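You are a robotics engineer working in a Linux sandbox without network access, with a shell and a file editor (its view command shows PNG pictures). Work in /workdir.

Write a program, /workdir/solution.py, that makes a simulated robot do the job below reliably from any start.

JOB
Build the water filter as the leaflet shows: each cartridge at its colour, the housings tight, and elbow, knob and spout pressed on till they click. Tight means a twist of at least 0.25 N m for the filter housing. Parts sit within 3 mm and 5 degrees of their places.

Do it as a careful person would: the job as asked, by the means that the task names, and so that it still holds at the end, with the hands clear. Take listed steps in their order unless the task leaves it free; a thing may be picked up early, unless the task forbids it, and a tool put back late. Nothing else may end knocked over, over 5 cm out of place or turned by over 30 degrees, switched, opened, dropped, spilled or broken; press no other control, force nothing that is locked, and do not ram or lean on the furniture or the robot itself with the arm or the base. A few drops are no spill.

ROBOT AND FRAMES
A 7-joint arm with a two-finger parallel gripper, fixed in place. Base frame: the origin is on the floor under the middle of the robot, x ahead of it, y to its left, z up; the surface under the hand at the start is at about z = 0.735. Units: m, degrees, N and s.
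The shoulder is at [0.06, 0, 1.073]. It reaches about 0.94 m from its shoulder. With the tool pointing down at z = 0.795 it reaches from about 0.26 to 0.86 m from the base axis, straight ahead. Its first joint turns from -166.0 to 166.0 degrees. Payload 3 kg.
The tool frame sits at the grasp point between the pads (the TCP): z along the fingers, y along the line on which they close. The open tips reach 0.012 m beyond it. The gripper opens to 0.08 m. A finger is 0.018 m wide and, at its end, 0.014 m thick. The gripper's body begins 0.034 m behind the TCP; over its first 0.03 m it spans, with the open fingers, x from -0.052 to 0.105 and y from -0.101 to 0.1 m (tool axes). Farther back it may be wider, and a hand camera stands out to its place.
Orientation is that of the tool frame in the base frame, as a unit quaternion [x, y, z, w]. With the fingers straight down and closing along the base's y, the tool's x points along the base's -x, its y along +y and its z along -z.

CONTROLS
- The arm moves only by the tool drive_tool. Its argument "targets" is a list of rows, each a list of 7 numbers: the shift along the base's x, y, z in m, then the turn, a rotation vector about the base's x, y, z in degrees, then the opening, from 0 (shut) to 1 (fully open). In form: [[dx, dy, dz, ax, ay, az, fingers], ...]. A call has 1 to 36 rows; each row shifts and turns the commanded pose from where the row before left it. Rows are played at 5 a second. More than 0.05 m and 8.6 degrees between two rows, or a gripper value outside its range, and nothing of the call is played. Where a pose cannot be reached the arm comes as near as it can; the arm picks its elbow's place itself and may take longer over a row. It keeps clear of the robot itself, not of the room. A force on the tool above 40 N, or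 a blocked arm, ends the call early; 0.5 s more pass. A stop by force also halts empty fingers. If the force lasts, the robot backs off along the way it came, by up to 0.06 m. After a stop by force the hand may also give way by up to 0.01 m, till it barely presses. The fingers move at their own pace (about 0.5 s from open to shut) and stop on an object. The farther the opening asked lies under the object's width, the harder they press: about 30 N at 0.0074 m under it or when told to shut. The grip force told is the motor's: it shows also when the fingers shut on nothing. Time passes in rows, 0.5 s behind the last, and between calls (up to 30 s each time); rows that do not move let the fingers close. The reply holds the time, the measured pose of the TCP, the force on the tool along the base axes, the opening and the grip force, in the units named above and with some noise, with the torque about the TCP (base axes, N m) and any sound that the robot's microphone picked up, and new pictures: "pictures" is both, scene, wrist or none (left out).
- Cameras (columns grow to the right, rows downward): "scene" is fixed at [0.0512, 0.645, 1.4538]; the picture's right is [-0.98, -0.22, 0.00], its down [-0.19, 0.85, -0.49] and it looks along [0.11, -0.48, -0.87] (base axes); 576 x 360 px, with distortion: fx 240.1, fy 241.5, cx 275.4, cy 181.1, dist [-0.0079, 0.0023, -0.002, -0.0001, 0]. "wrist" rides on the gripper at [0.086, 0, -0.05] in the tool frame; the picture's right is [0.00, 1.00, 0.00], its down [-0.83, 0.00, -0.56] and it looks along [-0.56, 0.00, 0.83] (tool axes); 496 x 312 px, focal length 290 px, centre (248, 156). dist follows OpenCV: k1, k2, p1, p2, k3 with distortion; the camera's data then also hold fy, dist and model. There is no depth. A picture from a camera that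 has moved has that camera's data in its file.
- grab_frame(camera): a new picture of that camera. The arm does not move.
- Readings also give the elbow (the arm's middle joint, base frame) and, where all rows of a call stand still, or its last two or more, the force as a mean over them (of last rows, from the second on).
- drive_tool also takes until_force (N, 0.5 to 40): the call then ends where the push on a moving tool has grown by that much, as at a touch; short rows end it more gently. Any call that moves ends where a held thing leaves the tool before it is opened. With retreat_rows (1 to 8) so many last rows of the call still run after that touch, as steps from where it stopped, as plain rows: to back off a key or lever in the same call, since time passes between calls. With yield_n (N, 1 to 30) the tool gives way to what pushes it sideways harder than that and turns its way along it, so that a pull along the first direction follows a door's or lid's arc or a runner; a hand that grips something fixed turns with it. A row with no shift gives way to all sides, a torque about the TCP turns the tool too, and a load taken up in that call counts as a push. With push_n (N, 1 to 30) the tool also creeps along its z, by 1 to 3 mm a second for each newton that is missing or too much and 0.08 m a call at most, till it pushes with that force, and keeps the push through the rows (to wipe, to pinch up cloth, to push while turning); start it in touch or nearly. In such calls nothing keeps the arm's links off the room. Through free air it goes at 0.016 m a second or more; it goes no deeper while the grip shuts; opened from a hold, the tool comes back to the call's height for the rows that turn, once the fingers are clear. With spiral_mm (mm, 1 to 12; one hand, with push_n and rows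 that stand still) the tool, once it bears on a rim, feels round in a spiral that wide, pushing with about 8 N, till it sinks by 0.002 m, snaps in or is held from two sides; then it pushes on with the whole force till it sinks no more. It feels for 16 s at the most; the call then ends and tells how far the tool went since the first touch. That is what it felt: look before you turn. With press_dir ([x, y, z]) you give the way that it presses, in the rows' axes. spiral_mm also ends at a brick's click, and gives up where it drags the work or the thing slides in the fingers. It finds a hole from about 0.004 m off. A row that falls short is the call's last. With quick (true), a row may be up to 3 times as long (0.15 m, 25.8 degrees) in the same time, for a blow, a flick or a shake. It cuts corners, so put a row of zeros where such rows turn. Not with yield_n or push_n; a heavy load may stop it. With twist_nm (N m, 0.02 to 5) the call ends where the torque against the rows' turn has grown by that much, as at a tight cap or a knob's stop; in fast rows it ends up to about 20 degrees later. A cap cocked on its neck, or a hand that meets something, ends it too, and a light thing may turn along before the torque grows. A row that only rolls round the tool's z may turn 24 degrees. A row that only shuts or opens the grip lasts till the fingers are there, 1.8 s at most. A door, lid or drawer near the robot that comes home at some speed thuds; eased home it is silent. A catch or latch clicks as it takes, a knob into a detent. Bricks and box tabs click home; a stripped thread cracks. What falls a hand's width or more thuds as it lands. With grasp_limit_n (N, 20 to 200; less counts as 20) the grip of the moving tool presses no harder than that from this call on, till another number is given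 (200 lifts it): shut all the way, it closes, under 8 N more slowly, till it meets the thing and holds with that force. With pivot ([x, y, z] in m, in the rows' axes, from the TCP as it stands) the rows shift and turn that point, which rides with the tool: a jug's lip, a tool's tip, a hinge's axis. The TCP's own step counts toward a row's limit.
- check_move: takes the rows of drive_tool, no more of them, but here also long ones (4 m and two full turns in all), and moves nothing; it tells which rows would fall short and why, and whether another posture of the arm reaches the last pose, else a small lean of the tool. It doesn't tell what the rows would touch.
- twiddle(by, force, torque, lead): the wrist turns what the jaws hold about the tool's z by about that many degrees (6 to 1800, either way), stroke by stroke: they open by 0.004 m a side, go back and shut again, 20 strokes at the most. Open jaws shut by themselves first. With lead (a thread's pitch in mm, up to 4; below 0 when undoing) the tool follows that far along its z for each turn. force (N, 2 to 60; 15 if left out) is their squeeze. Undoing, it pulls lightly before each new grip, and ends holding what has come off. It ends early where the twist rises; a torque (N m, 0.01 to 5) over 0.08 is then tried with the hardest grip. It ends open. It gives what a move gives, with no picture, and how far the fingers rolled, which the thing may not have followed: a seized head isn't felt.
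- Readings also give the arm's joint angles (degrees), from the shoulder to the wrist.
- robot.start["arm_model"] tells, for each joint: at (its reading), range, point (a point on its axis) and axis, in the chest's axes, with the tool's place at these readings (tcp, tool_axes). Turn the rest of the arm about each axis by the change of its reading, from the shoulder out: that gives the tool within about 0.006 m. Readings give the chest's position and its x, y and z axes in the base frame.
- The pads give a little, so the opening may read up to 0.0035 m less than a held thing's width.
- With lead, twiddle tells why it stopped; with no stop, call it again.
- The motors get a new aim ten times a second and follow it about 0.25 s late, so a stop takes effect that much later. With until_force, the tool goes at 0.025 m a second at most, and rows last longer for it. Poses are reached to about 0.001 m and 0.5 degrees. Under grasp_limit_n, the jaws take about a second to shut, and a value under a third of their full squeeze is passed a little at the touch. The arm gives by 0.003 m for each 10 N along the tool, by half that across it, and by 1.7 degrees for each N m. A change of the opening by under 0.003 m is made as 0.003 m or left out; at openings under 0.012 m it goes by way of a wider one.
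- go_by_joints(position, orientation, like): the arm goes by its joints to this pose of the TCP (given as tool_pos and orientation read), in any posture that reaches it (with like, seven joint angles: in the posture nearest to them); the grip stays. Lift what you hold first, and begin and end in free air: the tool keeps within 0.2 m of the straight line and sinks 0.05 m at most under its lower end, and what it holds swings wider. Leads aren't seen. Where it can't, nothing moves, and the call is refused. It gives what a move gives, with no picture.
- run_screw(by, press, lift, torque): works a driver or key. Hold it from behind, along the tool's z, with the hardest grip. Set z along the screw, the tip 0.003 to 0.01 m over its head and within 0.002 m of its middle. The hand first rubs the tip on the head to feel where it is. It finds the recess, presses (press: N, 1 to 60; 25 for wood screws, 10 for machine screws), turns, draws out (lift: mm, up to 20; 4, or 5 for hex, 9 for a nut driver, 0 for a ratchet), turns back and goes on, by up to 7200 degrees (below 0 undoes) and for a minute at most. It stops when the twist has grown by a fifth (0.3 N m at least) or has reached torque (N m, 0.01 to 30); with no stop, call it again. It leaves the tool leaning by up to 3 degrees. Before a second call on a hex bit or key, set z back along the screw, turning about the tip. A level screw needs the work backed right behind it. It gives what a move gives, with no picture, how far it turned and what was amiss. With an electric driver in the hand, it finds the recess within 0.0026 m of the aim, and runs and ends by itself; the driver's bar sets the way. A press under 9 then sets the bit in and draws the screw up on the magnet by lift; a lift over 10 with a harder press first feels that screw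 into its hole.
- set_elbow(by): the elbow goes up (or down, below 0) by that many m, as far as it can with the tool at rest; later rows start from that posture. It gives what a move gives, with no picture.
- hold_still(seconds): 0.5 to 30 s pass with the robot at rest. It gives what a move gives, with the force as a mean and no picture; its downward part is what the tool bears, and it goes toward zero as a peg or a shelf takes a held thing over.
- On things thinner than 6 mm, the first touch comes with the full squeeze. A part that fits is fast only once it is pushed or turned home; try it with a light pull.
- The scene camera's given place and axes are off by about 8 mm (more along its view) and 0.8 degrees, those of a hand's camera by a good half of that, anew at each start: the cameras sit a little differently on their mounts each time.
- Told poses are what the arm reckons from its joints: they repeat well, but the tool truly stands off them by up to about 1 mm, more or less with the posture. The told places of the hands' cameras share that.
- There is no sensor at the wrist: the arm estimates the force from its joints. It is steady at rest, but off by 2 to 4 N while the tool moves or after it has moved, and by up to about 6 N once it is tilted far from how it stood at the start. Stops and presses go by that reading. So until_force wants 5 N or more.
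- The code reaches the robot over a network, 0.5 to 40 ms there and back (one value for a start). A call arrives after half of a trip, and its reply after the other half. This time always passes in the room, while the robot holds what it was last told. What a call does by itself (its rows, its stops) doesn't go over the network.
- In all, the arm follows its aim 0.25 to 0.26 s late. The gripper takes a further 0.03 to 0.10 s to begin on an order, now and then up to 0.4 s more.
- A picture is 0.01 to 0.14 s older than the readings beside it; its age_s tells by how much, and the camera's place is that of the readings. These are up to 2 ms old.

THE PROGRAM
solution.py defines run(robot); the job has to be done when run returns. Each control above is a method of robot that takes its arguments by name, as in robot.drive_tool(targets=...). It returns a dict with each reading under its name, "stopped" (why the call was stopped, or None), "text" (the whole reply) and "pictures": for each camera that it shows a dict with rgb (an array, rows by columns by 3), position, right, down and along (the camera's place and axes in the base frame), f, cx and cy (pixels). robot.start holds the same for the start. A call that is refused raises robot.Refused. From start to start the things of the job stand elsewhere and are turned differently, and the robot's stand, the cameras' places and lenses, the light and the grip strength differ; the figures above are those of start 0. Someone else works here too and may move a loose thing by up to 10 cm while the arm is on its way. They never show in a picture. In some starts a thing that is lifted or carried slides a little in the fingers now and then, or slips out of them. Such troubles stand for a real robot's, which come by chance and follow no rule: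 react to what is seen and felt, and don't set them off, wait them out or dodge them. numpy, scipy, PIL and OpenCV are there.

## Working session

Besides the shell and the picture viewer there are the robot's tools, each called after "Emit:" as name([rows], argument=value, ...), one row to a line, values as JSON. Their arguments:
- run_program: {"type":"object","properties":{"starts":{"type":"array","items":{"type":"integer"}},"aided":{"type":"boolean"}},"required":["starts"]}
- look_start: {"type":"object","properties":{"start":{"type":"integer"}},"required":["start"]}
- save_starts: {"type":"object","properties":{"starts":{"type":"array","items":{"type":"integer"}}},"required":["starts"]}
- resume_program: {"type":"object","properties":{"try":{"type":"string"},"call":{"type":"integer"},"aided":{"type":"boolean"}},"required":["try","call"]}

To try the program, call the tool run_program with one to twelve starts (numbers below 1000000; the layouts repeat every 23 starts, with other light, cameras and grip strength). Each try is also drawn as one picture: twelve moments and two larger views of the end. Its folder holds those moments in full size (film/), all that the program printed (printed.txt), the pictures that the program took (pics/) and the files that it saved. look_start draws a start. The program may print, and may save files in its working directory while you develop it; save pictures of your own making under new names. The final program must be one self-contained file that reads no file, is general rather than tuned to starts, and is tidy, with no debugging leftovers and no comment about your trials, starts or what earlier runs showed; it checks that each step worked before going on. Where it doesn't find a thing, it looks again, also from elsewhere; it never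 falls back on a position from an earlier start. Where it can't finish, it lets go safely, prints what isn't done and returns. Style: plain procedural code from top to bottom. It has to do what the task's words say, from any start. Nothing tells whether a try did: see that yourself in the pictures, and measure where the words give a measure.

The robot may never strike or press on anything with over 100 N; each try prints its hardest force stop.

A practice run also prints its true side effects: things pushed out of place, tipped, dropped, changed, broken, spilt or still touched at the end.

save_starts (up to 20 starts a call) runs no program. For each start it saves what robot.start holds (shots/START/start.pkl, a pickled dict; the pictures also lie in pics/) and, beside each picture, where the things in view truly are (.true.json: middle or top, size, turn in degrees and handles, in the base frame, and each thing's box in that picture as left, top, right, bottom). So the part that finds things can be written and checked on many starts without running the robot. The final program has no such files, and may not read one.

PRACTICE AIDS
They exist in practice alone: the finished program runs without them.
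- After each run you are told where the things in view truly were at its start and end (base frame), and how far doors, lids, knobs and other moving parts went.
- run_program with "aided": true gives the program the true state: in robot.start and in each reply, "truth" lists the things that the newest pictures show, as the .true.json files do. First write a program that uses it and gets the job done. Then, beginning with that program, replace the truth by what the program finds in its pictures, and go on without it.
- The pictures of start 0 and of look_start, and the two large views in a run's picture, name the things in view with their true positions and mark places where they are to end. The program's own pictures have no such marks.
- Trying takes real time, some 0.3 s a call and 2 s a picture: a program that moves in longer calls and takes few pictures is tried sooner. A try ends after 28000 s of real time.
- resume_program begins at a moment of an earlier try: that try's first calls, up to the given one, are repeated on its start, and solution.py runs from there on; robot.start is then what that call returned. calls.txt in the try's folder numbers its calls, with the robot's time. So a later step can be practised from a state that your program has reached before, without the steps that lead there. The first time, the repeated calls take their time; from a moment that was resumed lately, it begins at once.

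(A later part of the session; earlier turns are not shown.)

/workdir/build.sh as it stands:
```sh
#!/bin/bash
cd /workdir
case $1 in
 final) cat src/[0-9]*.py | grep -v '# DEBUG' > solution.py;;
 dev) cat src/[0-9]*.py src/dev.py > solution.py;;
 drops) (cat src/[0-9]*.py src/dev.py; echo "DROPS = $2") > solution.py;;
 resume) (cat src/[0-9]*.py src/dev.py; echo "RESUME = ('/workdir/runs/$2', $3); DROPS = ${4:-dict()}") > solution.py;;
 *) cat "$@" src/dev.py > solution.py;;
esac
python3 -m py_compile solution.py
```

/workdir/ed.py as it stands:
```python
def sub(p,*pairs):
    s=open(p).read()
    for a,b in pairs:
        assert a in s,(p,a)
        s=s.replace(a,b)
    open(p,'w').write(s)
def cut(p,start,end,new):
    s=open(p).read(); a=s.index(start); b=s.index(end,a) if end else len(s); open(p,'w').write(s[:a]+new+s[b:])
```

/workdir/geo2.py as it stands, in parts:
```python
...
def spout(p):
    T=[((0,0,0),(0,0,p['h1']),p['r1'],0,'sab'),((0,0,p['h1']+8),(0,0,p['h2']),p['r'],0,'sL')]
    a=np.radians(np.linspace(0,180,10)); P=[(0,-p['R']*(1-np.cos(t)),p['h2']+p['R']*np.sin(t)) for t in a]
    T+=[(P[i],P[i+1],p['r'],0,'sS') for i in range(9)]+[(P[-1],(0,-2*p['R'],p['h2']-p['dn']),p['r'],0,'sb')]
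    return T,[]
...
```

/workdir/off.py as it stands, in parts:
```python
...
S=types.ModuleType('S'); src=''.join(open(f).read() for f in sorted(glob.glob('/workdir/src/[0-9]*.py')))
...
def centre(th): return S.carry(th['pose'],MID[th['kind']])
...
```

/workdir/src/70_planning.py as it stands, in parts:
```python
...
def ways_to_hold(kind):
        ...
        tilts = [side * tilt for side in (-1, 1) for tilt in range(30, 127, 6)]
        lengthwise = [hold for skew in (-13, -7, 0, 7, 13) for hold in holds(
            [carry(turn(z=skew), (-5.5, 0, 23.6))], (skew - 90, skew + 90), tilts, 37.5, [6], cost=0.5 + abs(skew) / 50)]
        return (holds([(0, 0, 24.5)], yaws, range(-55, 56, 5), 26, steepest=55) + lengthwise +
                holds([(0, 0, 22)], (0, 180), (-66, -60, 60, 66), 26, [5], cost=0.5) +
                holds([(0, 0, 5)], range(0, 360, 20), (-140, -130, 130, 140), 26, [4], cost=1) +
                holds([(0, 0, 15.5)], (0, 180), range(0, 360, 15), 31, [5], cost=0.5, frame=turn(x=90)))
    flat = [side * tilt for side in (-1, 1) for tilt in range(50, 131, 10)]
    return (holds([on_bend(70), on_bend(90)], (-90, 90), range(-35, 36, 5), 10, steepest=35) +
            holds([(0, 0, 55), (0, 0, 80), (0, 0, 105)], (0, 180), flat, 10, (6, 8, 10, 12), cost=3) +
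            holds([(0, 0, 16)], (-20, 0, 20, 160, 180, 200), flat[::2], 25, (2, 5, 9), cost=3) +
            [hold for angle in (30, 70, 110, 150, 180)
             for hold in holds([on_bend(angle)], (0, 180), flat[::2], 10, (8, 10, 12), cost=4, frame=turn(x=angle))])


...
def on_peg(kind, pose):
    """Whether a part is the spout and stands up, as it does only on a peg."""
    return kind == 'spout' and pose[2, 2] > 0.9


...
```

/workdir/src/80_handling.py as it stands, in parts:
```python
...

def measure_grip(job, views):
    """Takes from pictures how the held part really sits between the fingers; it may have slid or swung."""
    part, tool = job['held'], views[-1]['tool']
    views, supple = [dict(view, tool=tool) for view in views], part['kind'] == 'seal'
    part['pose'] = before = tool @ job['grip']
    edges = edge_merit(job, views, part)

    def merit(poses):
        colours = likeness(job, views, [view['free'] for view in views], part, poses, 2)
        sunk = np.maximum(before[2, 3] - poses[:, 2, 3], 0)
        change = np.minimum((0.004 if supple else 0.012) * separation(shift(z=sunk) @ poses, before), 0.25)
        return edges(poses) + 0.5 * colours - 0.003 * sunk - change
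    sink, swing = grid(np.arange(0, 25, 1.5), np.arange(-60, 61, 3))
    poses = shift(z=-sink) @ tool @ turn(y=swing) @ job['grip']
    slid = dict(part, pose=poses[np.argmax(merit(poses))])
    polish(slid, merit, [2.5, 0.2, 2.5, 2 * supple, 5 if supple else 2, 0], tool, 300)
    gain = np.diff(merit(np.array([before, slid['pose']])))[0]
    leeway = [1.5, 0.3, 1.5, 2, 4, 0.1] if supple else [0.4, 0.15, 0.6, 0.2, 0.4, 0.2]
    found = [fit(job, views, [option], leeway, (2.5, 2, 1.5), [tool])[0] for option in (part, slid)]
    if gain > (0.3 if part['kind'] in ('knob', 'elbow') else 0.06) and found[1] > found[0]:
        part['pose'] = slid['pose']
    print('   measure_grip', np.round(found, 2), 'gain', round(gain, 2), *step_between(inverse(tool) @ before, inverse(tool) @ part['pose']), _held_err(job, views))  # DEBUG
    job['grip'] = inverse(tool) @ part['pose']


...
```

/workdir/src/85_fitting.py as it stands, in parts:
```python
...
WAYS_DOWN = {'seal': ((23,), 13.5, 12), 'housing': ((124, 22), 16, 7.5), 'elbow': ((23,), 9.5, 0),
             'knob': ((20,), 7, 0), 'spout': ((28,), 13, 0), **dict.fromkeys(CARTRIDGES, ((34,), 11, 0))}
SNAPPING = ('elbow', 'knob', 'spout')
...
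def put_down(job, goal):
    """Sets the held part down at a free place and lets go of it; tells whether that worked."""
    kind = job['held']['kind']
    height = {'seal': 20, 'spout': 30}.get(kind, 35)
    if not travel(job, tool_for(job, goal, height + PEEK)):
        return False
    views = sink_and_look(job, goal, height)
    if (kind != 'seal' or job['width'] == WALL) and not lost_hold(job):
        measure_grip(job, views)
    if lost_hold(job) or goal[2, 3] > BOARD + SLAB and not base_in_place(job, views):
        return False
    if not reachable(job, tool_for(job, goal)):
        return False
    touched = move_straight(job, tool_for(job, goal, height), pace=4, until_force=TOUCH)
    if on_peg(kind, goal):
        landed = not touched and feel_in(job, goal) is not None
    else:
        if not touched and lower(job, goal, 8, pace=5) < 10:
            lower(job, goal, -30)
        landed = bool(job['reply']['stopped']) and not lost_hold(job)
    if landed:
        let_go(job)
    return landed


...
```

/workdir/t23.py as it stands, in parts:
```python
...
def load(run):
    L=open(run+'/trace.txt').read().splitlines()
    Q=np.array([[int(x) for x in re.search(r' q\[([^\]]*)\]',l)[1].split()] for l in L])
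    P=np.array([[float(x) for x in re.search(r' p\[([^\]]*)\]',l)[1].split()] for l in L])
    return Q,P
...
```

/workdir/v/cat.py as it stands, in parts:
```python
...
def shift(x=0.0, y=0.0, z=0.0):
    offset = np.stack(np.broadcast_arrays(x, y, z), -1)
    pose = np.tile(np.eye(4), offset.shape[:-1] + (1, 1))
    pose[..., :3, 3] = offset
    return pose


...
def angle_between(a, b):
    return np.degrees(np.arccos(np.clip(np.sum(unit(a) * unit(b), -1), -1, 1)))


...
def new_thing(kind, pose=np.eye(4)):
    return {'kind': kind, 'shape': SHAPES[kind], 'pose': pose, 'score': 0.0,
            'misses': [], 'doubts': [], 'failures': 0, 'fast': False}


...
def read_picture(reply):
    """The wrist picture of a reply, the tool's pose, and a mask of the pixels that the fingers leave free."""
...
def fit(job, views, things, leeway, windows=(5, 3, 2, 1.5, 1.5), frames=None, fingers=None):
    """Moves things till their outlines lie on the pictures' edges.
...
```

```bash
cd /workdir && cat > t31.py <<'EOF'
from t14 import *
C=pickle.load(open('v/heldspouts.pkl','rb'))
for c in C:
    V=[S.read_picture(dict(l,gripper_width=l['width'])) for l in c['logs']]; tool=V[-1]['tool']
    V=[dict(v,tool=tool) for v in V]; th=S.new_thing('spout',tool@c['grip']); job=dict(mount=c['mount'],things=[],held=None)
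    if th['pose'][2,2]<.95 or S.angle_between(tool[:3,2],-S.UP)>45: continue
    e=centre(th)-np.array(c['truth']['centre'])*1000
    sinks=np.arange(0,19,3)
    found=[S.fit(job,V,[dict(th,pose=S.shift(z=-s)@th['pose'])],[0.2,0.15,0.2,0.2,0.2,0.2],(1.5,1.2),[tool])[0] for s in sinks]
    o=dict(th); f=S.fit(job,V,[o],[0.3,0.15,8,0.2,0.2,0.2],(4,3,2,1.5,1.5),[tool])[0]
    print(c['run'][5:],c['call'],'err',e.round(1),np.round(found,2),'best',sinks[np.argmax(found)],'free fit',(th['pose']-o['pose'])[2,3].round(1),round(f,2))
EOF
python3 t31.py
```

```text
034_start10 868 err [ 0.3 -0.3  0.7] [0.74 0.65 0.64 0.52 0.45 0.52 0.5 ] best 0 free fit 0.2 0.7
034_start18 1721 err [0.4 0.1 1. ] [0.8  0.83 0.77 0.69 0.62 0.6  0.67] best 3 free fit 2.0 0.83
034_start6 814 err [-1.3  1.1  1.4] [0.76 0.71 0.7  0.63 0.54 0.55 0.5 ] best 0 free fit 2.5 0.85
035_start23 776 err [-0.2  0.3 -0.4] [0.89 0.73 0.7  0.77 0.63 0.65 0.65] best 0 free fit -0.2 0.84
035_start25 883 err [ 0.5 -0.5  0.1] [0.8  0.67 0.67 0.53 0.39 0.37 0.35] best 0 free fit 1.6 0.77
035_start28 811 err [-1.3  0.  -2.1] [0.72 0.67 0.58 0.48 0.41 0.4  0.36] best 0 free fit -2.9 0.77
035_start34 1224 err [ 0.1  0.2 -0.4] [0.88 0.71 0.69 0.62 0.62 0.54 0.56] best 0 free fit 0.2 0.85
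035_start43 1082 err [-0.2  0.2 -2.9] [0.61 0.59 0.61 0.6  0.58 0.52 0.47] best 6 free fit 2.0 0.73
035_start44 761 err [-6.8 -1.3  0.9] [0.39 0.33 0.32 0.35 0.41 0.46 0.55] best 18 free fit 9.3 0.38
035_start44 765 err [-54.1  32.5 -45.7] [0.51 0.52 0.54 0.49 0.47 0.45 0.47] best 6 free fit 5.8 0.44
035_start44 800 err [-0.3  1.8  0.9] [0.91 0.89 0.83 0.78 0.72 0.75 0.72] best 0 free fit -0.8 0.87
038_start46 660 err [-0.  -0.9  1.1] [0.7  0.66 0.68 0.6  0.6  0.59 0.61] best 0 free fit 3.0 0.81
038_start48 625 err [ 0.6  1.1 -0.6] [0.85 0.61 0.52 0.5  0.54 0.53 0.51] best 0 free fit 0.1 0.88
038_start49 644 err [ 0.7 -1.1  0.4] [0.8  0.71 0.75 0.67 0.59 0.63 0.59] best 0 free fit 2.6 0.79
038_start52 645 err [ 1.4  1.7 13.2] [0.66 0.62 0.68 0.68 0.84 0.84 0.76] best 15 free fit 10.5 0.76
038_start52 688 err [ 0.  0. 13.] [0.67 0.61 0.71 0.71 0.66 0.71 0.68] best 15 free fit 11.3 0.85
038_start52 731 err [-0.3 -0.5 13.6] [0.72 0.71 0.76 0.66 0.72 0.66 0.65] best 6 free fit 8.6 0.78
038_start52 774 err [ 2.6 -0.2 11.4] [0.52 0.51 0.56 0.66 0.45 0.52 0.6 ] best 9 free fit 5.3 0.66
038_start52 814 err [ 1.5  1.4 -0.2] [0.86 0.86 0.7  0.71 0.69 0.6  0.66] best 0 free fit 2.5 0.82
038_start54 598 err [ 0.6 -0.8 -0.4] [0.85 0.79 0.71 0.74 0.66 0.62 0.51] best 0 free fit -1.1 0.81
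038_start55 688 err [0.7 0.4 0.5] [0.83 0.88 0.81 0.76 0.67 0.61 0.58] best 3 free fit 3.7 0.88
038_start56 682 err [ 3.2  0.9 13. ] [0.6  0.65 0.66 0.73 0.81 0.79 0.79] best 12 free fit 12.5 0.79
038_start56 754 err [ 0.3 -1.2 -0.9] [0.7  0.74 0.68 0.61 0.62 0.59 0.57] best 3 free fit -0.5 0.72
038_start57 661 err [-0.4  0.4  1.2] [0.83 0.78 0.72 0.74 0.69 0.71 0.68] best 0 free fit 0.8 0.82
038_start58 683 err [ 0.3 -0.1  0.3] [0.89 0.76 0.68 0.6  0.62 0.67 0.63] best 0 free fit 0.3 0.89
038_start59 708 err [0.1 0.5 0.5] [0.82 0.82 0.75 0.69 0.63 0.66 0.6 ] best 3 free fit 2.0 0.89
038_start61 758 err [ 0.9 -1.2 -0.2] [0.83 0.77 0.65 0.57 0.65 0.57 0.64] best 0 free fit 2.7 0.77
```

```bash
cd /workdir && cat > v/e1.py <<'EOF'
from ed import *
sub('src/70_planning.py',
("range(-35, 36, 5), 10, steepest=35)","range(-35, 36, 5), 10, [-3], steepest=35)"))
sub('src/80_handling.py',
("""    leeway = [1.5, 0.3, 1.5, 2, 4, 0.1] if supple else [0.4, 0.15, 0.6, 0.2, 0.4, 0.2]
    found = [fit(job, views, [option], leeway, (2.5, 2, 1.5), [tool])[0] for option in (part, slid)]
    if gain > (0.3 if part['kind'] in ('knob', 'elbow') else 0.06) and found[1] > found[0]:
""","""    leeway, windows = [1.5, 0.3, 1.5, 2, 4, 0.1] if supple else [0.4, 0.15, 0.6, 0.2, 0.4, 0.2], (2.5, 2, 1.5)
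    if on_peg(part['kind'], before) and tool[2, 2] < -0.8:
        leeway, windows = [0.3, 0.15, 8, 0.2, 0.2, 0.2], (4, 3, 2, 1.5, 1.5)
    found = [fit(job, views, [option], leeway, windows, [tool])[0] for option in (part, slid)]
    if gain > (0.3 if part['kind'] in SNAPPING else 0.06) and found[1] > found[0]:
"""))
sub('src/85_fitting.py',("'spout': ((28,), 13, 0)","'spout': ((34,), 10, 0)"))
EOF
PYTHONPATH=. python3 v/e1.py; cat > t31.py <<'EOF'
from t14 import *
import types
C=pickle.load(open('v/heldspouts.pkl','rb')); S._held_err=lambda *a:''
for c in C:
    V=[S.read_picture(dict(l,gripper_width=l['width'])) for l in c['logs']]; tool=V[-1]['tool']
    th=S.new_thing('spout',tool@c['grip']); job=dict(mount=c['mount'],things=[],held=th,grip=c['grip'],balance=np.ones(3,np.float32),warmth=0.8)
    e=centre(th)-np.array(c['truth']['centre'])*1000; S.print=lambda *a:out.append(a); out=[]
    S.measure_grip(job,V)
    print(c['run'][5:],c['call'],round(S.angle_between(tool[:3,2],-S.UP)),'err',e.round(1),'->',(centre(th)-np.array(c['truth']['centre'])*1000).round(1),out[0][1],out[0][3])
EOF
python3 t31.py
```

```text
034_start10 868 10 err [ 0.3 -0.3  0.7] -> [0.9 0.1 0.3] [0.7  0.74] 0.04
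034_start18 1721 0 err [0.4 0.1 1. ] -> [ 0.1 -0.2 -1.1] [0.83 0.87] 0.02
034_start22 1132 90 err [ 1.1  0.  -0.2] -> [ 1.2  0.9 -0.3] [0.62 0.51] 0.02
034_start6 814 20 err [-1.3  1.1  1.4] -> [ 0.2  1.9 -1.3] [0.85 0.8 ] 0.07
034_start7 946 70 err [-0.3  0.1  1. ] -> [ 2.3 -1.3 -1.5] [0.27 0.62] 0.45
035_start23 755 50 err [ 0.5 -0.5 -0.7] -> [ 0.9 -0.7 -0. ] [0.84 0.85] 0.15
035_start23 776 15 err [-0.2  0.3 -0.4] -> [ 0.2  0.8 -0.4] [0.84 0.84] 0.06
035_start25 824 4 err [-0.9 -0.7 -0. ] -> [-0.9 -0.6  0.2] [0.35 0.5 ] 0.19
035_start25 861 50 err [0.6 0.8 0.4] -> [0.9 1.2 0.4] [0.69 0.69] -0.0
035_start25 883 15 err [ 0.5 -0.5  0.1] -> [ 0.8  0.4 -1.6] [0.77 0.78] 0.0
035_start26 789 90 err [ 0.1 -0.1  0. ] -> [ 0.8  0.4 -0.1] [0.8  0.77] 0.02
035_start27 877 60 err [0.6 0.2 0.2] -> [ 1.6  1.7 -4.5] [0.44 0.66] 0.32
035_start28 767 18 err [0.6 0.2 0.4] -> [0.6 0.2 0.3] [0.23 0.31] 0.02
035_start28 789 50 err [0.5 0.5 0.2] -> [0.3 0.2 0.7] [0.85 0.89] 0.02
035_start28 811 10 err [-1.3  0.  -2.1] -> [-0.7 -0.4  0.6] [0.77 0.7 ] 0.08
035_start34 1203 60 err [ 0.4 -0.7 -0.4] -> [ 0.8 -1.1 -0.4] [0.64 0.69] 0.11
035_start34 1224 20 err [ 0.1  0.2 -0.4] -> [ 0.6  0.5 -0.7] [0.85 0.88] 0.01
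035_start41 985 15 err [-3.5  0.7  6.6] -> [ -0.9   0.6 -31. ] [0.16 0.52] 0.37
035_start41 992 52 err [  7.7  26.8 -13.4] -> [  7.6  27.  -13.7] [0.61 0.51] 0.03
035_start43 1018 4 err [-1.   1.4  1. ] -> [-0.7  1.5  1.2] [0.61 0.67] 0.07
035_start43 1055 50 err [-0.2 -1.   1.6] -> [ 0.2 -0.4  1.7] [0.85 0.85] 0.07
035_start43 1082 15 err [-0.2  0.2 -2.9] -> [ 0.8  0.4 -5. ] [0.73 0.66] 0.05
035_start44 761 35 err [-6.8 -1.3  0.9] -> [-0.6 -3.  -8.4] [0.38 0.77] 0.15
035_start44 765 32 err [-54.1  32.5 -45.7] -> [-51.1  30.6 -51.4] [0.44 0.53] 0.04
035_start44 800 10 err [-0.3  1.8  0.9] -> [0.3 1.9 1.6] [0.87 0.89] 0.05
038_start46 660 15 err [-0.  -0.9  1.1] -> [ 1.3  0.2 -2.1] [0.81 0.77] 0.03
038_start48 625 20 err [ 0.6  1.1 -0.6] -> [ 1.   1.8 -0.9] [0.88 0.86] 0.03
038_start49 644 10 err [ 0.7 -1.1  0.4] -> [ 2.2 -0.8 -2.5] [0.79 0.82] 0.03
038_start52 645 15 err [ 1.4  1.7 13.2] -> [3.8 3.9 2.6] [0.76 0.76] 0.06
038_start52 688 14 err [ 0.  0. 13.] -> [2.3 2.1 1.7] [0.85 0.78] 0.14
038_start52 731 14 err [-0.3 -0.5 13.6] -> [1.6 1.4 4.9] [0.78 0.79] 0.07
038_start52 774 13 err [ 2.6 -0.2 11.4] -> [4.  1.4 5.9] [0.66 0.69] 0.08
038_start52 814 20 err [ 1.5  1.4 -0.2] -> [ 2.4  2.3 -2.8] [0.82 0.85] 0.0
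038_start54 598 10 err [ 0.6 -0.8 -0.4] -> [ 1.  -0.8  0.6] [0.81 0.83] 0.02
038_start55 688 15 err [0.7 0.4 0.5] -> [ 1.5  1.5 -3.3] [0.88 0.88] 0.0
038_start56 682 10 err [ 3.2  0.9 13. ] -> [5.1 2.4 0.5] [0.79 0.71] 0.12
038_start56 732 90 err [-0.  -1.7  0.4] -> [-0.  -1.9  0.1] [0.51 0.53] 0.24
038_start56 754 10 err [ 0.3 -1.2 -0.9] -> [ 1.1 -0.8 -0.6] [0.72 0.76] 0.03
038_start57 661 20 err [-0.4  0.4  1.2] -> [0.  0.4 0.4] [0.82 0.81] 0.01
038_start58 683 10 err [ 0.3 -0.1  0.3] -> [ 0.8  0.3 -0.1] [0.89 0.89] 0.02
038_start59 708 20 err [0.1 0.5 0.5] -> [ 1.2  1.3 -1.6] [0.89 0.93] 0.01
038_start61 758 15 err [ 0.9 -1.2 -0.2] -> [ 1.7 -0.4 -3. ] [0.77 0.71] 0.02
```

```bash
cd /workdir && cat > v/e1.py <<'EOF'
from ed import *
sub('src/80_handling.py',
("""    leeway, windows = [1.5, 0.3, 1.5, 2, 4, 0.1] if supple else [0.4, 0.15, 0.6, 0.2, 0.4, 0.2], (2.5, 2, 1.5)
    if on_peg(part['kind'], before) and tool[2, 2] < -0.8:
        leeway, windows = [0.3, 0.15, 8, 0.2, 0.2, 0.2], (4, 3, 2, 1.5, 1.5)
    found = [fit(job, views, [option], leeway, windows, [tool])[0] for option in (part, slid)]
""","""    freedom = [1.5, 0.3, 1.5, 2, 4, 0.1] if supple else [0.4, 0.15, 0.6, 0.2, 0.4, 0.2], (2.5, 2, 1.5), [tool]
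    if on_peg(part['kind'], before) and tool[2, 2] < -0.8:
        freedom = [0.2, 0.2, 8, 0.15, 0.15, 0.2], (4, 3, 2, 1.5, 1.5), [shift(*tool[:3, 3])]
    found = [fit(job, views, [option], *freedom)[0] for option in (part, slid)]
"""))
sub('src/85_fitting.py',("height = {'seal': 20, 'spout': 30}.get(kind, 35)","height = 20 if kind == 'seal' else 35"))
EOF
PYTHONPATH=. python3 v/e1.py; python3 t31.py | grep 038_
```

```text
038_start46 660 15 err [-0.  -0.9  1.1] -> [ 0.4 -0.7  0.6] [0.69 0.73] 0.03
038_start48 625 20 err [ 0.6  1.1 -0.6] -> [0.7 1.5 0.3] [0.82 0.88] 0.03
038_start49 644 10 err [ 0.7 -1.1  0.4] -> [ 1.1 -0.7  0.4] [0.7  0.73] 0.03
038_start52 645 15 err [ 1.4  1.7 13.2] -> [ 1.5  1.7 18.3] [0.57 0.56] 0.06
038_start52 688 14 err [ 0.  0. 13.] -> [ 0.1  0.1 17.2] [0.59 0.63] 0.14
038_start52 731 14 err [-0.3 -0.5 13.6] -> [-0.1 -0.3 16. ] [0.66 0.7 ] 0.07
038_start52 774 13 err [ 2.6 -0.2 11.4] -> [ 2.4  0.6 11. ] [0.58 0.62] 0.08
038_start52 814 20 err [ 1.5  1.4 -0.2] -> [ 1.5  1.5 -0.5] [0.88 0.88] 0.0
038_start54 598 10 err [ 0.6 -0.8 -0.4] -> [ 0.8 -0.8  1.6] [0.81 0.82] 0.02
038_start55 688 15 err [0.7 0.4 0.5] -> [ 0.5  0.6 -0.7] [0.85 0.84] 0.0
038_start56 682 10 err [ 3.2  0.9 13. ] -> [ 3.3  0.9 -0.7] [0.75 0.71] 0.12
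038_start56 732 90 err [-0.  -1.7  0.4] -> [-0.  -1.9  0.1] [0.51 0.53] 0.24
038_start56 754 10 err [ 0.3 -1.2 -0.9] -> [ 0.7 -1.2  2.4] [0.79 0.73] 0.03
038_start57 661 20 err [-0.4  0.4  1.2] -> [-0.2  0.3  0.5] [0.8  0.81] 0.01
038_start58 683 10 err [ 0.3 -0.1  0.3] -> [0.4 0.  1.1] [0.87 0.88] 0.02
038_start59 708 20 err [0.1 0.5 0.5] -> [0.5 0.7 0.3] [0.84 0.89] 0.01
038_start61 758 15 err [ 0.9 -1.2 -0.2] -> [ 0.9 -1.1 -1. ] [0.74 0.73] 0.02
```

```bash
cd /workdir && cat > v/e1.py <<'EOF'
from ed import *
sub('src/80_handling.py',
("""    freedom = [1.5, 0.3, 1.5, 2, 4, 0.1] if supple else [0.4, 0.15, 0.6, 0.2, 0.4, 0.2], (2.5, 2, 1.5), [tool]
    if on_peg(part['kind'], before) and tool[2, 2] < -0.8:
        freedom = [0.2, 0.2, 8, 0.15, 0.15, 0.2], (4, 3, 2, 1.5, 1.5), [shift(*tool[:3, 3])]
    found = [fit(job, views, [option], *freedom)[0] for option in (part, slid)]
""","""    if on_peg(part['kind'], before) and tool[2, 2] < -0.8:
        part['pose'] = shift(z=-sinkage(job, views, part)) @ before
    leeway = [1.5, 0.3, 1.5, 2, 4, 0.1] if supple else [0.4, 0.15, 0.6, 0.2, 0.4, 0.2]
    found = [fit(job, views, [option], leeway, (2.5, 2, 1.5), [tool])[0] for option in (part, slid)]
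"""),
("""def measure_grip(job, views):
""","""def sinkage(job, views, spout):
    \"\"\"How far a spout that is held by its bend has slid down; seen edge on, it shows this only by looking thinner.\"\"\"
    trial = dict(spout)
    fit(job, views, [trial], [0.3, 0.15, 8, 0.2, 0.2, 0.2], (4, 3, 2, 1.5, 1.5), [views[-1]['tool']])
    sunk = (spout['pose'] - trial['pose'])[2, 3]
    return sunk if sunk > 5 else 0.0


def measure_grip(job, views):
"""))
EOF
PYTHONPATH=. python3 v/e1.py; python3 t31.py | grep -E "038_start5[26]"; ./build.sh dev
```

```text
038_start52 645 15 err [ 1.4  1.7 13.2] -> [1.  1.2 1.8] [0.76 0.61] 0.06
038_start52 688 14 err [ 0.  0. 13.] -> [1.2 1.1 1.7] [0.8  0.63] 0.14
038_start52 731 14 err [-0.3 -0.5 13.6] -> [1.  0.7 4.9] [0.76 0.66] 0.07
038_start52 774 13 err [ 2.6 -0.2 11.4] -> [3.2 1.  6. ] [0.58 0.61] 0.08
038_start52 814 20 err [ 1.5  1.4 -0.2] -> [ 1.5  1.5 -0.4] [0.85 0.82] 0.0
038_start56 682 10 err [ 3.2  0.9 13. ] -> [3.6 1.1 0.2] [0.74 0.62] 0.12
038_start56 732 90 err [-0.  -1.7  0.4] -> [-0.  -1.9  0.1] [0.51 0.53] 0.24
038_start56 754 10 err [ 0.3 -1.2 -0.9] -> [ 1.5 -0.4 -1. ] [0.78 0.7 ] 0.03
```

Emit:
run_program(starts=[60,62,63,64,65,66,67,68,70,73,74,75], aided=true)

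```text
start 60: the program ran to its end; ended at 1470 s after 633 calls; force stops 0; side effects: none; picture: runs/039_start60/film.png
truly, at the start (base frame, m): filter base middle [0.728, 0.342, 0.783], turned -45.0 degrees; housing seal middle [0.521, 0.357, 0.762], turned -45.0 degrees; sediment cartridge middle [0.956, -0.004, 0.784], turned -108.0 degrees; housing seal middle [0.583, 0.295, 0.762], turned -45.0 degrees; carbon cartridge middle [0.81, 0.098, 0.796], turned -59.0 degrees; housing seal middle [0.645, 0.233, 0.762], turned -45.0 degrees; mineral cartridge middle [0.858, -0.022, 0.796], turned -125.0 degrees; filter housing middle [0.458, 0.62, 0.769], turned 135.0 degrees; filter housing middle [0.498, 0.462, 0.808], turned -45.0 degrees; filter housing middle [0.421, 0.514, 0.773], turned 135.0 degrees; spout middle [0.919, 0.155, 0.845], turned -85.0 degrees; tap knob middle [0.742, 0.129, 0.756], turned -45.0 degrees; inlet elbow middle [0.707, 0.172, 0.763], turned -135.0 degrees
truly, at the end (base frame, m): filter base middle [0.728, 0.341, 0.783], turned -45.0 degrees; housing seal middle [0.792, 0.278, 0.784], turned -62.0 degrees; sediment cartridge middle [0.664, 0.405, 0.848], turned -165.0 degrees; housing seal middle [0.664, 0.405, 0.784], turned -59.0 degrees; carbon cartridge middle [0.728, 0.341, 0.848], turned -33.0 degrees; housing seal middle [0.728, 0.34, 0.784], turned -73.0 degrees; mineral cartridge middle [0.791, 0.278, 0.848], turned -114.0 degrees; filter housing middle [0.791, 0.278, 0.848], turned 54.0 degrees; filter housing middle [0.664, 0.404, 0.848], turned -64.0 degrees; filter housing middle [0.728, 0.341, 0.848], turned 24.0 degrees; spout middle [0.834, 0.225, 0.867], turned -45.0 degrees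; tap knob middle [0.82, 0.211, 0.791], turned -77.0 degrees; inlet elbow middle [0.612, 0.456, 0.797], turned -46.0 degrees
1 spiral elbow 549 [-0.58 -1.86 1.12] The water filter is built.
cpu 193 calls 633 pictures 160 t 1470.1 MB 370 forced {}

start 62: the program ran to its end; ended at 1676 s after 705 calls; force stops 0; side effects: none; picture: runs/039_start62/film.png
truly, at the start (base frame, m): filter base middle [0.686, 0.459, 0.783], turned -45.0 degrees; housing seal middle [0.479, 0.476, 0.762], turned -45.0 degrees; sediment cartridge middle [0.929, 0.111, 0.751], turned 44.0 degrees; housing seal middle [0.541, 0.414, 0.762], turned -45.0 degrees; carbon cartridge middle [0.699, 0.128, 0.784], turned 31.0 degrees; housing seal middle [0.603, 0.351, 0.762], turned -45.0 degrees; mineral cartridge middle [0.808, 0.03, 0.784], turned 141.0 degrees; filter housing middle [0.523, 0.673, 0.774], turned 91.0 degrees; filter housing middle [0.456, 0.58, 0.808], turned -45.0 degrees; filter housing middle [0.34, 0.54, 0.773], turned -123.0 degrees; spout middle [0.876, 0.272, 0.845], turned -85.0 degrees; tap knob middle [0.7, 0.247, 0.756], turned -45.0 degrees; inlet elbow middle [0.693, 0.316, 0.76], turned 76.0 degrees; seal rest middle [0.541, 0.414, 0.753], turned -45.0 degrees; walnut pastry board middle [0.658, 0.431, 0.741], turned -45.0 degrees
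truly, at the end (base frame, m): filter base middle [0.686, 0.46, 0.783], turned -45.0 degrees; housing seal middle [0.75, 0.397, 0.784], turned -67.0 degrees; sediment cartridge middle [0.622, 0.523, 0.848], turned -103.0 degrees; housing seal middle [0.623, 0.523, 0.784], turned -46.0 degrees; carbon cartridge middle [0.686, 0.46, 0.848], turned 174.0 degrees; housing seal middle [0.687, 0.46, 0.784], turned -45.0 degrees; mineral cartridge middle [0.75, 0.396, 0.848], turned 97.0 degrees; filter housing middle [0.75, 0.396, 0.848], turned 84.0 degrees; filter housing middle [0.622, 0.523, 0.848], turned -61.0 degrees; filter housing middle [0.686, 0.46, 0.848], turned 61.0 degrees; spout middle [0.792, 0.344, 0.867], turned -45.0 degrees; tap knob middle [0.778, 0.33, 0.791], turned -98.0 degrees; inlet elbow middle [0.571, 0.574, 0.797], turned -45.0 degrees; seal rest middle [0.54, 0.413, 0.753], turned -45.0 degrees; walnut pastry board middle [0.658, 0.431, 0.741], turned -45.0 degrees
0  The water filter is built.
cpu 232 calls 705 pictures 178 t 1676.2 MB 368 forced {}

start 63: the program ran to its end; ended at 1479 s after 636 calls; force stops 0; side effects: none; picture: runs/039_start63/film.png
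truly, at the start (base frame, m): filter base middle [0.615, 0.53, 0.783], turned -45.0 degrees; housing seal middle [0.408, 0.547, 0.762], turned -45.0 degrees; sediment cartridge middle [0.87, 0.209, 0.784], turned 143.0 degrees; housing seal middle [0.47, 0.484, 0.762], turned -45.0 degrees; carbon cartridge middle [0.727, 0.277, 0.796], turned -16.0 degrees; housing seal middle [0.532, 0.422, 0.762], turned -45.0 degrees; mineral cartridge middle [0.752, 0.113, 0.784], turned -13.0 degrees; filter housing middle [0.442, 0.786, 0.774], turned -120.0 degrees; filter housing middle [0.385, 0.651, 0.808], turned -45.0 degrees; filter housing middle [0.31, 0.596, 0.774], turned -134.0 degrees; spout middle [0.806, 0.343, 0.845], turned -85.0 degrees; tap knob middle [0.66, 0.326, 0.756], turned 72.0 degrees; inlet elbow middle [0.594, 0.361, 0.763], turned -135.0 degrees; seal rest middle [0.47, 0.484, 0.753], turned -45.0 degrees
truly, at the end (base frame, m): filter base middle [0.616, 0.531, 0.783], turned -45.0 degrees; housing seal middle [0.681, 0.467, 0.784], turned -62.0 degrees; sediment cartridge middle [0.552, 0.594, 0.848], turned -129.0 degrees; housing seal middle [0.553, 0.594, 0.784], turned -43.0 degrees; carbon cartridge middle [0.616, 0.53, 0.848], turned 13.0 degrees; housing seal middle [0.616, 0.531, 0.784], turned -45.0 degrees; mineral cartridge middle [0.68, 0.467, 0.848], turned 17.0 degrees; filter housing middle [0.616, 0.531, 0.848], turned 76.0 degrees; filter housing middle [0.552, 0.594, 0.848], turned -61.0 degrees; filter housing middle [0.68, 0.467, 0.848], turned -118.0 degrees; spout middle [0.722, 0.415, 0.867], turned -45.0 degrees; tap knob middle [0.708, 0.401, 0.791], turned 61.0 degrees; inlet elbow middle [0.501, 0.646, 0.797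], turned -46.0 degrees; seal rest middle [0.472, 0.482, 0.753], turned -45.0 degrees
0  The water filter is built.
cpu 210 calls 636 pictures 162 t 1478.9 MB 369 forced {}

start 64: the program ran to its end; ended at 1664 s after 692 calls; force stops 0; side effects: none; picture: runs/039_start64/film.png
truly, at the start (base frame, m): filter base middle [0.629, 0.465, 0.783], turned 121.0 degrees; housing seal middle [0.408, 0.476, 0.762], turned -45.0 degrees; sediment cartridge middle [0.784, 0.159, 0.796], turned 12.0 degrees; housing seal middle [0.47, 0.414, 0.762], turned -45.0 degrees; carbon cartridge middle [0.611, 0.141, 0.784], turned -61.0 degrees; housing seal middle [0.533, 0.351, 0.762], turned -45.0 degrees; mineral cartridge middle [0.716, 0.035, 0.784], turned 93.0 degrees; filter housing middle [0.3, 0.734, 0.762], turned -115.0 degrees; filter housing middle [0.385, 0.58, 0.808], turned -45.0 degrees; filter housing middle [0.297, 0.539, 0.774], turned 15.0 degrees; spout middle [0.806, 0.272, 0.845], turned -85.0 degrees; tap knob middle [0.629, 0.247, 0.756], turned -45.0 degrees; inlet elbow middle [0.603, 0.301, 0.76], turned 50.0 degrees; seal rest middle [0.47, 0.414, 0.753], turned -45.0 degrees; walnut pastry board middle [0.587, 0.431, 0.741], turned -45.0 degrees
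truly, at the end (base frame, m): filter base middle [0.629, 0.466, 0.783], turned 121.0 degrees; housing seal middle [0.584, 0.543, 0.784], turned -109.0 degrees; sediment cartridge middle [0.675, 0.388, 0.848], turned 1.0 degrees; housing seal middle [0.629, 0.466, 0.784], turned -69.0 degrees; carbon cartridge middle [0.629, 0.466, 0.848], turned 11.0 degrees; housing seal middle [0.676, 0.388, 0.784], turned -69.0 degrees; mineral cartridge middle [0.584, 0.543, 0.848], turned 135.0 degrees; filter housing middle [0.584, 0.543, 0.848], turned -148.0 degrees; filter housing middle [0.675, 0.388, 0.848], turned -84.0 degrees; filter housing middle [0.629, 0.466, 0.848], turned 9.0 degrees; spout middle [0.556, 0.604, 0.867], turned 120.0 degrees; tap knob middle [0.573, 0.615, 0.791], turned 177.0 degrees; inlet elbow middle [0.712, 0.325, 0.797], turned 121.0 degrees; seal rest middle [0.471, 0.414, 0.753], turned -45.0 degrees; walnut pastry board middle [0.587, 0.431, 0.741], turned -45.0 degrees
2 pick_up: not lifted seal 87 stopped in row 4: th; dropped seal 87 The water filter is built.
cpu 244 calls 692 pictures 180 t 1663.6 MB 369 forced {}

start 65: the program ran to its end; ended at 2008 s after 847 calls; force stops 0; side effects: none; picture: runs/039_start65/film.png
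truly, at the start (base frame, m): filter base middle [0.721, 0.424, 0.783], turned -45.0 degrees; housing seal middle [0.514, 0.441, 0.762], turned -45.0 degrees; sediment cartridge middle [0.955, 0.115, 0.784], turned 109.0 degrees; housing seal middle [0.576, 0.378, 0.762], turned -45.0 degrees; carbon cartridge middle [0.829, 0.177, 0.796], turned 115.0 degrees; housing seal middle [0.639, 0.316, 0.762], turned -45.0 degrees; mineral cartridge middle [0.815, -0.049, 0.752], turned -44.0 degrees; filter housing middle [0.451, 0.728, 0.768], turned 135.0 degrees; filter housing middle [0.52, 0.553, 0.774], turned 20.0 degrees; filter housing middle [0.382, 0.495, 0.774], turned -135.0 degrees; spout middle [0.912, 0.237, 0.845], turned -85.0 degrees; tap knob middle [0.735, 0.212, 0.756], turned -45.0 degrees; inlet elbow middle [0.7, 0.255, 0.763], turned -135.0 degrees
truly, at the end (base frame, m): filter base middle [0.721, 0.424, 0.783], turned -45.0 degrees; housing seal middle [0.785, 0.36, 0.784], turned -15.0 degrees; sediment cartridge middle [0.658, 0.488, 0.848], turned -47.0 degrees; housing seal middle [0.658, 0.488, 0.784], turned -57.0 degrees; carbon cartridge middle [0.721, 0.424, 0.848], turned 129.0 degrees; housing seal middle [0.721, 0.423, 0.784], turned -44.0 degrees; mineral cartridge middle [0.785, 0.36, 0.848], turned -120.0 degrees; filter housing middle [0.785, 0.36, 0.848], turned -142.0 degrees; filter housing middle [0.721, 0.424, 0.848], turned -158.0 degrees; filter housing middle [0.658, 0.488, 0.848], turned 74.0 degrees; spout middle [0.827, 0.307, 0.867], turned -45.0 degrees; tap knob middle [0.813, 0.293, 0.791], turned -80.0 degrees; inlet elbow middle [0.607, 0.539, 0.797], turned -46.0 degrees
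7 line_up: not got there housing 320; insert failed housing 320; dropped housing 320; line_up: not got there housing 604; insert failed housing 604; dropped housing 604; spiral elbow 755 [-1.19 0.06 1.02] The water filter is built.
cpu 227 calls 847 pictures 232 t 2007.7 MB 370 forced {}

start 66: the program ran to its end; ended at 1628 s after 688 calls; force stops 0; side effects: none; picture: runs/039_start66/film.png
truly, at the start (base frame, m): filter base middle [0.685, 0.373, 0.783], turned -46.0 degrees; housing seal middle [0.478, 0.392, 0.762], turned -46.0 degrees; sediment cartridge middle [0.944, 0.057, 0.784], turned 106.0 degrees; housing seal middle [0.539, 0.329, 0.762], turned -46.0 degrees; carbon cartridge middle [0.719, 0.053, 0.796], turned 66.0 degrees; housing seal middle [0.601, 0.266, 0.762], turned -46.0 degrees; mineral cartridge middle [0.804, 0.073, 0.796], turned -88.0 degrees; filter housing middle [0.464, 0.624, 0.773], turned 162.0 degrees; filter housing middle [0.501, 0.543, 0.774], turned -29.0 degrees; filter housing middle [0.347, 0.481, 0.774], turned 107.0 degrees; spout middle [0.873, 0.185, 0.845], turned -86.0 degrees; tap knob middle [0.708, 0.155, 0.756], turned -11.0 degrees; inlet elbow middle [0.676, 0.235, 0.76], turned 5.0 degrees; seal rest middle [0.539, 0.329, 0.753], turned -46.0 degrees; walnut pastry board middle [0.656, 0.345, 0.741], turned -46.0 degrees
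truly, at the end (base frame, m): filter base middle [0.684, 0.372, 0.783], turned -46.0 degrees; housing seal middle [0.747, 0.308, 0.784], turned -61.0 degrees; sediment cartridge middle [0.622, 0.437, 0.848], turned -160.0 degrees; housing seal middle [0.621, 0.437, 0.784], turned -41.0 degrees; carbon cartridge middle [0.684, 0.373, 0.848], turned 89.0 degrees; housing seal middle [0.685, 0.372, 0.784], turned -53.0 degrees; mineral cartridge middle [0.747, 0.308, 0.848], turned -79.0 degrees; filter housing middle [0.747, 0.308, 0.848], turned 21.0 degrees; filter housing middle [0.684, 0.372, 0.848], turned -14.0 degrees; filter housing middle [0.622, 0.437, 0.848], turned -67.0 degrees; spout middle [0.789, 0.255, 0.867], turned -46.0 degrees; tap knob middle [0.775, 0.241, 0.791], turned -18.0 degrees; inlet elbow middle [0.571, 0.489, 0.797], turned -46.0 degrees; seal rest middle [0.538, 0.331, 0.753], turned -46.0 degrees; walnut pastry board middle [0.656, 0.345, 0.741], turned -46.0 degrees
2 not well seal 74 True; spiral knob 653 [-0.63 0.64 0.49] The water filter is built.
cpu 216 calls 688 pictures 178 t 1628.3 MB 366 forced {}

start 67: the program ran to its end; ended at 1625 s after 680 calls; force stops 0; side effects: none; picture: runs/039_start67/film.png
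truly, at the start (base frame, m): filter base middle [0.651, 0.424, 0.783], turned -45.0 degrees; housing seal middle [0.443, 0.44, 0.762], turned -45.0 degrees; sediment cartridge middle [0.856, 0.075, 0.784], turned -84.0 degrees; housing seal middle [0.506, 0.378, 0.762], turned -45.0 degrees; carbon cartridge middle [0.693, 0.102, 0.796], turned -24.0 degrees; housing seal middle [0.568, 0.316, 0.762], turned -45.0 degrees; mineral cartridge middle [0.72, 0.025, 0.784], turned -138.0 degrees; filter housing middle [0.348, 0.68, 0.762], turned 32.0 degrees; filter housing middle [0.416, 0.582, 0.774], turned 41.0 degrees; filter housing middle [0.289, 0.515, 0.773], turned -135.0 degrees; spout middle [0.841, 0.237, 0.845], turned -85.0 degrees; tap knob middle [0.665, 0.212, 0.756], turned -45.0 degrees; inlet elbow middle [0.63, 0.255, 0.763], turned -135.0 degrees; seal rest middle [0.506, 0.378, 0.753], turned -45.0 degrees
truly, at the end (base frame, m): filter base middle [0.65, 0.424, 0.783], turned -45.0 degrees; housing seal middle [0.713, 0.36, 0.784], turned -75.0 degrees; sediment cartridge middle [0.587, 0.488, 0.848], turned 1.0 degrees; housing seal middle [0.587, 0.488, 0.784], turned -49.0 degrees; carbon cartridge middle [0.65, 0.424, 0.848], turned 1.0 degrees; housing seal middle [0.65, 0.423, 0.784], turned -59.0 degrees; mineral cartridge middle [0.713, 0.36, 0.848], turned -107.0 degrees; filter housing middle [0.713, 0.36, 0.848], turned -163.0 degrees; filter housing middle [0.587, 0.488, 0.848], turned -81.0 degrees; filter housing middle [0.65, 0.424, 0.848], turned -127.0 degrees; spout middle [0.755, 0.307, 0.867], turned -45.0 degrees; tap knob middle [0.741, 0.293, 0.791], turned -89.0 degrees; inlet elbow middle [0.536, 0.539, 0.797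], turned -45.0 degrees; seal rest middle [0.506, 0.378, 0.753], turned -45.0 degrees
0  The water filter is built.
cpu 215 calls 680 pictures 180 t 1625.4 MB 370 forced {}

start 68: the program ran to its end; ended at 1592 s after 673 calls; force stops 0; side effects: none; picture: runs/039_start68/film.png
truly, at the start (base frame, m): filter base middle [0.617, 0.447, 0.783], turned -56.0 degrees; housing seal middle [0.408, 0.476, 0.762], turned -45.0 degrees; sediment cartridge middle [0.859, 0.082, 0.752], turned -142.0 degrees; housing seal middle [0.47, 0.414, 0.762], turned -45.0 degrees; carbon cartridge middle [0.628, 0.123, 0.784], turned -73.0 degrees; housing seal middle [0.533, 0.351, 0.762], turned -45.0 degrees; mineral cartridge middle [0.793, 0.063, 0.784], turned 18.0 degrees; filter housing middle [0.414, 0.696, 0.774], turned 13.0 degrees; filter housing middle [0.429, 0.6, 0.774], turned 53.0 degrees; filter housing middle [0.28, 0.527, 0.773], turned -135.0 degrees; spout middle [0.806, 0.272, 0.845], turned -85.0 degrees; tap knob middle [0.644, 0.226, 0.756], turned -53.0 degrees; inlet elbow middle [0.594, 0.29, 0.763], turned -135.0 degrees
truly, at the end (base frame, m): filter base middle [0.618, 0.448, 0.783], turned -56.0 degrees; housing seal middle [0.669, 0.373, 0.784], turned -81.0 degrees; sediment cartridge middle [0.569, 0.522, 0.848], turned -108.0 degrees; carbon cartridge middle [0.618, 0.447, 0.848], turned -44.0 degrees; housing seal middle [0.619, 0.447, 0.784], turned -47.0 degrees; mineral cartridge middle [0.668, 0.373, 0.848], turned 47.0 degrees; filter housing middle [0.668, 0.373, 0.848], turned 94.0 degrees; filter housing middle [0.618, 0.448, 0.848], turned 107.0 degrees; filter housing middle [0.569,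 0.522, 0.848], turned 3.0 degrees; spout middle [0.7, 0.313, 0.867], turned -56.0 degrees; tap knob middle [0.683, 0.302, 0.791], turned -116.0 degrees; inlet elbow middle [0.528, 0.583, 0.797], turned -57.0 degrees
0  The water filter is built.
cpu 204 calls 673 pictures 172 t 1591.9 MB 369 forced {}

start 70: the program ran to its end; ended at 1603 s after 691 calls; force stops 0; side effects: none; picture: runs/039_start70/film.png
truly, at the start (base frame, m): filter base middle [0.65, 0.488, 0.783], turned -46.0 degrees; housing seal middle [0.443, 0.507, 0.762], turned -46.0 degrees; sediment cartridge middle [0.88, 0.15, 0.784], turned 24.0 degrees; housing seal middle [0.505, 0.444, 0.762], turned -46.0 degrees; carbon cartridge middle [0.714, 0.206, 0.796], turned -151.0 degrees; housing seal middle [0.566, 0.381, 0.762], turned -46.0 degrees; mineral cartridge middle [0.744, 0.156, 0.796], turned 4.0 degrees; filter housing middle [0.506, 0.75, 0.774], turned -124.0 degrees; filter housing middle [0.477, 0.65, 0.774], turned 25.0 degrees; filter housing middle [0.319, 0.612, 0.808], turned -46.0 degrees; spout middle [0.839, 0.299, 0.845], turned -86.0 degrees; tap knob middle [0.69, 0.287, 0.756], turned 172.0 degrees; inlet elbow middle [0.641, 0.322, 0.76], turned 135.0 degrees; seal rest middle [0.505, 0.444, 0.753], turned -46.0 degrees; walnut pastry board middle [0.622, 0.46, 0.741], turned -46.0 degrees
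truly, at the end (base frame, m): filter base middle [0.651, 0.489, 0.783], turned -46.0 degrees; housing seal middle [0.714, 0.426, 0.784], turned -46.0 degrees; sediment cartridge middle [0.588, 0.553, 0.848], turned 131.0 degrees; housing seal middle [0.589, 0.553, 0.784], turned -22.0 degrees; carbon cartridge middle [0.651, 0.489, 0.848], turned -135.0 degrees; housing seal middle [0.652, 0.49, 0.784], turned -44.0 degrees; mineral cartridge middle [0.714, 0.425, 0.848], turned 36.0 degrees; filter housing middle [0.714, 0.425, 0.848], turned 76.0 degrees; filter housing middle [0.651, 0.489, 0.848], turned 59.0 degrees; filter housing middle [0.588, 0.553, 0.848], turned -78.0 degrees; spout middle [0.756, 0.372, 0.867], turned -46.0 degrees; tap knob middle [0.741, 0.358, 0.791], turned 167.0 degrees; inlet elbow middle [0.537, 0.605, 0.797], turned -46.0 degrees; seal rest middle [0.508, 0.441, 0.753], turned -45.0 degrees; walnut pastry board middle [0.622, 0.46, 0.741], turned -46.0 degrees
0  The water filter is built.
cpu 236 calls 691 pictures 176 t 1603.2 MB 368 forced {}

start 73: the program ran to its end; ended at 1989 s after 827 calls; force stops 0; side effects: none; picture: runs/039_start73/film.png
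truly, at the start (base frame, m): filter base middle [0.686, 0.389, 0.783], turned -45.0 degrees; housing seal middle [0.479, 0.405, 0.762], turned -45.0 degrees; sediment cartridge middle [0.924, 0.078, 0.784], turned -165.0 degrees; housing seal middle [0.541, 0.343, 0.762], turned -45.0 degrees; carbon cartridge middle [0.76, 0.124, 0.796], turned 52.0 degrees; housing seal middle [0.603, 0.281, 0.762], turned -45.0 degrees; mineral cartridge middle [0.848, 0.046, 0.796], turned -167.0 degrees; filter housing middle [0.503, 0.658, 0.774], turned 14.0 degrees; filter housing middle [0.436, 0.487, 0.774], turned 150.0 degrees; filter housing middle [0.321, 0.515, 0.773], turned -132.0 degrees; spout middle [0.876, 0.202, 0.845], turned -85.0 degrees; tap knob middle [0.7, 0.177, 0.756], turned -45.0 degrees; inlet elbow middle [0.665, 0.22, 0.763], turned -135.0 degrees; seal rest middle [0.541, 0.343, 0.753], turned -45.0 degrees; walnut pastry board middle [0.658, 0.361, 0.741], turned -45.0 degrees
truly, at the end (base frame, m): filter base middle [0.687, 0.388, 0.783], turned -45.0 degrees; housing seal middle [0.751, 0.325, 0.784], turned -126.0 degrees; sediment cartridge middle [0.623, 0.451, 0.848], turned -86.0 degrees; housing seal middle [0.623, 0.452, 0.784], turned -55.0 degrees; carbon cartridge middle [0.687, 0.388, 0.848], turned 68.0 degrees; housing seal middle [0.686, 0.388, 0.784], turned -43.0 degrees; mineral cartridge middle [0.75, 0.324, 0.848], turned -163.0 degrees; filter housing middle [0.75, 0.325, 0.848], turned 18.0 degrees; filter housing middle [0.623, 0.452, 0.848], turned 1.0 degrees; filter housing middle [0.687, 0.388, 0.848], turned 8.0 degrees; spout middle [0.793, 0.272, 0.867], turned -45.0 degrees; tap knob middle [0.779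, 0.258, 0.791], turned -50.0 degrees; inlet elbow middle [0.572, 0.503, 0.797], turned -45.0 degrees; seal rest middle [0.541, 0.343, 0.753], turned -45.0 degrees; walnut pastry board middle [0.658, 0.361, 0.741], turned -45.0 degrees
5 dropped housing 446; line_up: not got there elbow 591; insert failed elbow 591; dropped elbow 591; spiral elbow 744 [-0.71 -0.61 1.14] The water filter is built.
cpu 295 calls 827 pictures 232 t 1989.5 MB 385 forced {}

start 74: the program ran to its end; ended at 1757 s after 739 calls; force stops 0; side effects: none; picture: runs/039_start74/film.png
truly, at the start (base frame, m): filter base middle [0.651, 0.424, 0.783], turned -45.0 degrees; housing seal middle [0.443, 0.44, 0.762], turned -45.0 degrees; sediment cartridge middle [0.853, 0.126, 0.796], turned 138.0 degrees; housing seal middle [0.506, 0.378, 0.762], turned -45.0 degrees; carbon cartridge middle [0.681, 0.108, 0.796], turned -115.0 degrees; housing seal middle [0.568, 0.316, 0.762], turned -45.0 degrees; mineral cartridge middle [0.824, 0.044, 0.784], turned -85.0 degrees; filter housing middle [0.494, 0.658, 0.774], turned 100.0 degrees; filter housing middle [0.421, 0.545, 0.808], turned -45.0 degrees; filter housing middle [0.28, 0.517, 0.773], turned -112.0 degrees; spout middle [0.841, 0.237, 0.845], turned -85.0 degrees; tap knob middle [0.682, 0.216, 0.756], turned 148.0 degrees; inlet elbow middle [0.656, 0.271, 0.76], turned 54.0 degrees; seal rest middle [0.506, 0.378, 0.753], turned -45.0 degrees
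truly, at the end (base frame, m): filter base middle [0.65, 0.424, 0.783], turned -45.0 degrees; housing seal middle [0.714, 0.36, 0.784], turned -126.0 degrees; sediment cartridge middle [0.586, 0.488, 0.848], turned -164.0 degrees; housing seal middle [0.586, 0.487, 0.784], turned -49.0 degrees; carbon cartridge middle [0.65, 0.423, 0.848], turned -84.0 degrees; housing seal middle [0.649, 0.423, 0.784], turned -64.0 degrees; mineral cartridge middle [0.714, 0.36, 0.848], turned 68.0 degrees; filter housing middle [0.714, 0.36, 0.848], turned 23.0 degrees; filter housing middle [0.587, 0.487, 0.848], turned -63.0 degrees; filter housing middle [0.65, 0.424, 0.848], turned -107.0 degrees; spout middle [0.756, 0.307, 0.867], turned -45.0 degrees; tap knob middle [0.742, 0.293, 0.791], turned 101.0 degrees; inlet elbow middle [0.535, 0.539, 0.797], turned -45.0 degrees; seal rest middle [0.508, 0.378, 0.753], turned -45.0 degrees
3 line_up: not got there mineral 208; insert failed mineral 208; dropped mineral 208 The water filter is built.
cpu 255 calls 739 pictures 191 t 1756.6 MB 371 forced {}

start 75: the program ran to its end; ended at 1512 s after 655 calls; force stops 0; side effects: none; picture: runs/039_start75/film.png
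truly, at the start (base frame, m): filter base middle [0.651, 0.495, 0.783], turned -45.0 degrees; housing seal middle [0.443, 0.511, 0.762], turned -45.0 degrees; sediment cartridge middle [0.893, 0.187, 0.784], turned 166.0 degrees; housing seal middle [0.506, 0.449, 0.762], turned -45.0 degrees; carbon cartridge middle [0.689, 0.176, 0.796], turned 40.0 degrees; housing seal middle [0.568, 0.387, 0.762], turned -45.0 degrees; mineral cartridge middle [0.812, 0.121, 0.784], turned 23.0 degrees; filter housing middle [0.518, 0.746, 0.774], turned 32.0 degrees; filter housing middle [0.421, 0.616, 0.808], turned -45.0 degrees; filter housing middle [0.328, 0.596, 0.774], turned 4.0 degrees; spout middle [0.841, 0.308, 0.845], turned -85.0 degrees; tap knob middle [0.669, 0.269, 0.756], turned 156.0 degrees; inlet elbow middle [0.63, 0.326, 0.763], turned -135.0 degrees; seal rest middle [0.506, 0.449, 0.753], turned -45.0 degrees
truly, at the end (base frame, m): filter base middle [0.65, 0.495, 0.783], turned -45.0 degrees; housing seal middle [0.714, 0.431, 0.784], turned -76.0 degrees; sediment cartridge middle [0.587, 0.558, 0.848], turned -123.0 degrees; housing seal middle [0.587, 0.558, 0.784], turned -42.0 degrees; carbon cartridge middle [0.651, 0.495, 0.848], turned 59.0 degrees; housing seal middle [0.651, 0.494, 0.784], turned -41.0 degrees; mineral cartridge middle [0.714, 0.431, 0.848], turned 41.0 degrees; filter housing middle [0.714, 0.431, 0.848], turned 68.0 degrees; filter housing middle [0.587, 0.559, 0.848], turned -63.0 degrees; filter housing middle [0.65, 0.495, 0.848], turned 67.0 degrees; spout middle [0.756, 0.379, 0.867], turned -45.0 degrees; tap knob middle [0.743, 0.365, 0.791], turned 143.0 degrees; inlet elbow middle [0.535, 0.61, 0.797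], turned -46.0 degrees; seal rest middle [0.508, 0.446, 0.753], turned -45.0 degrees
0  The water filter is built.
cpu 199 calls 655 pictures 166 t 1512.0 MB 369 forced {}
```

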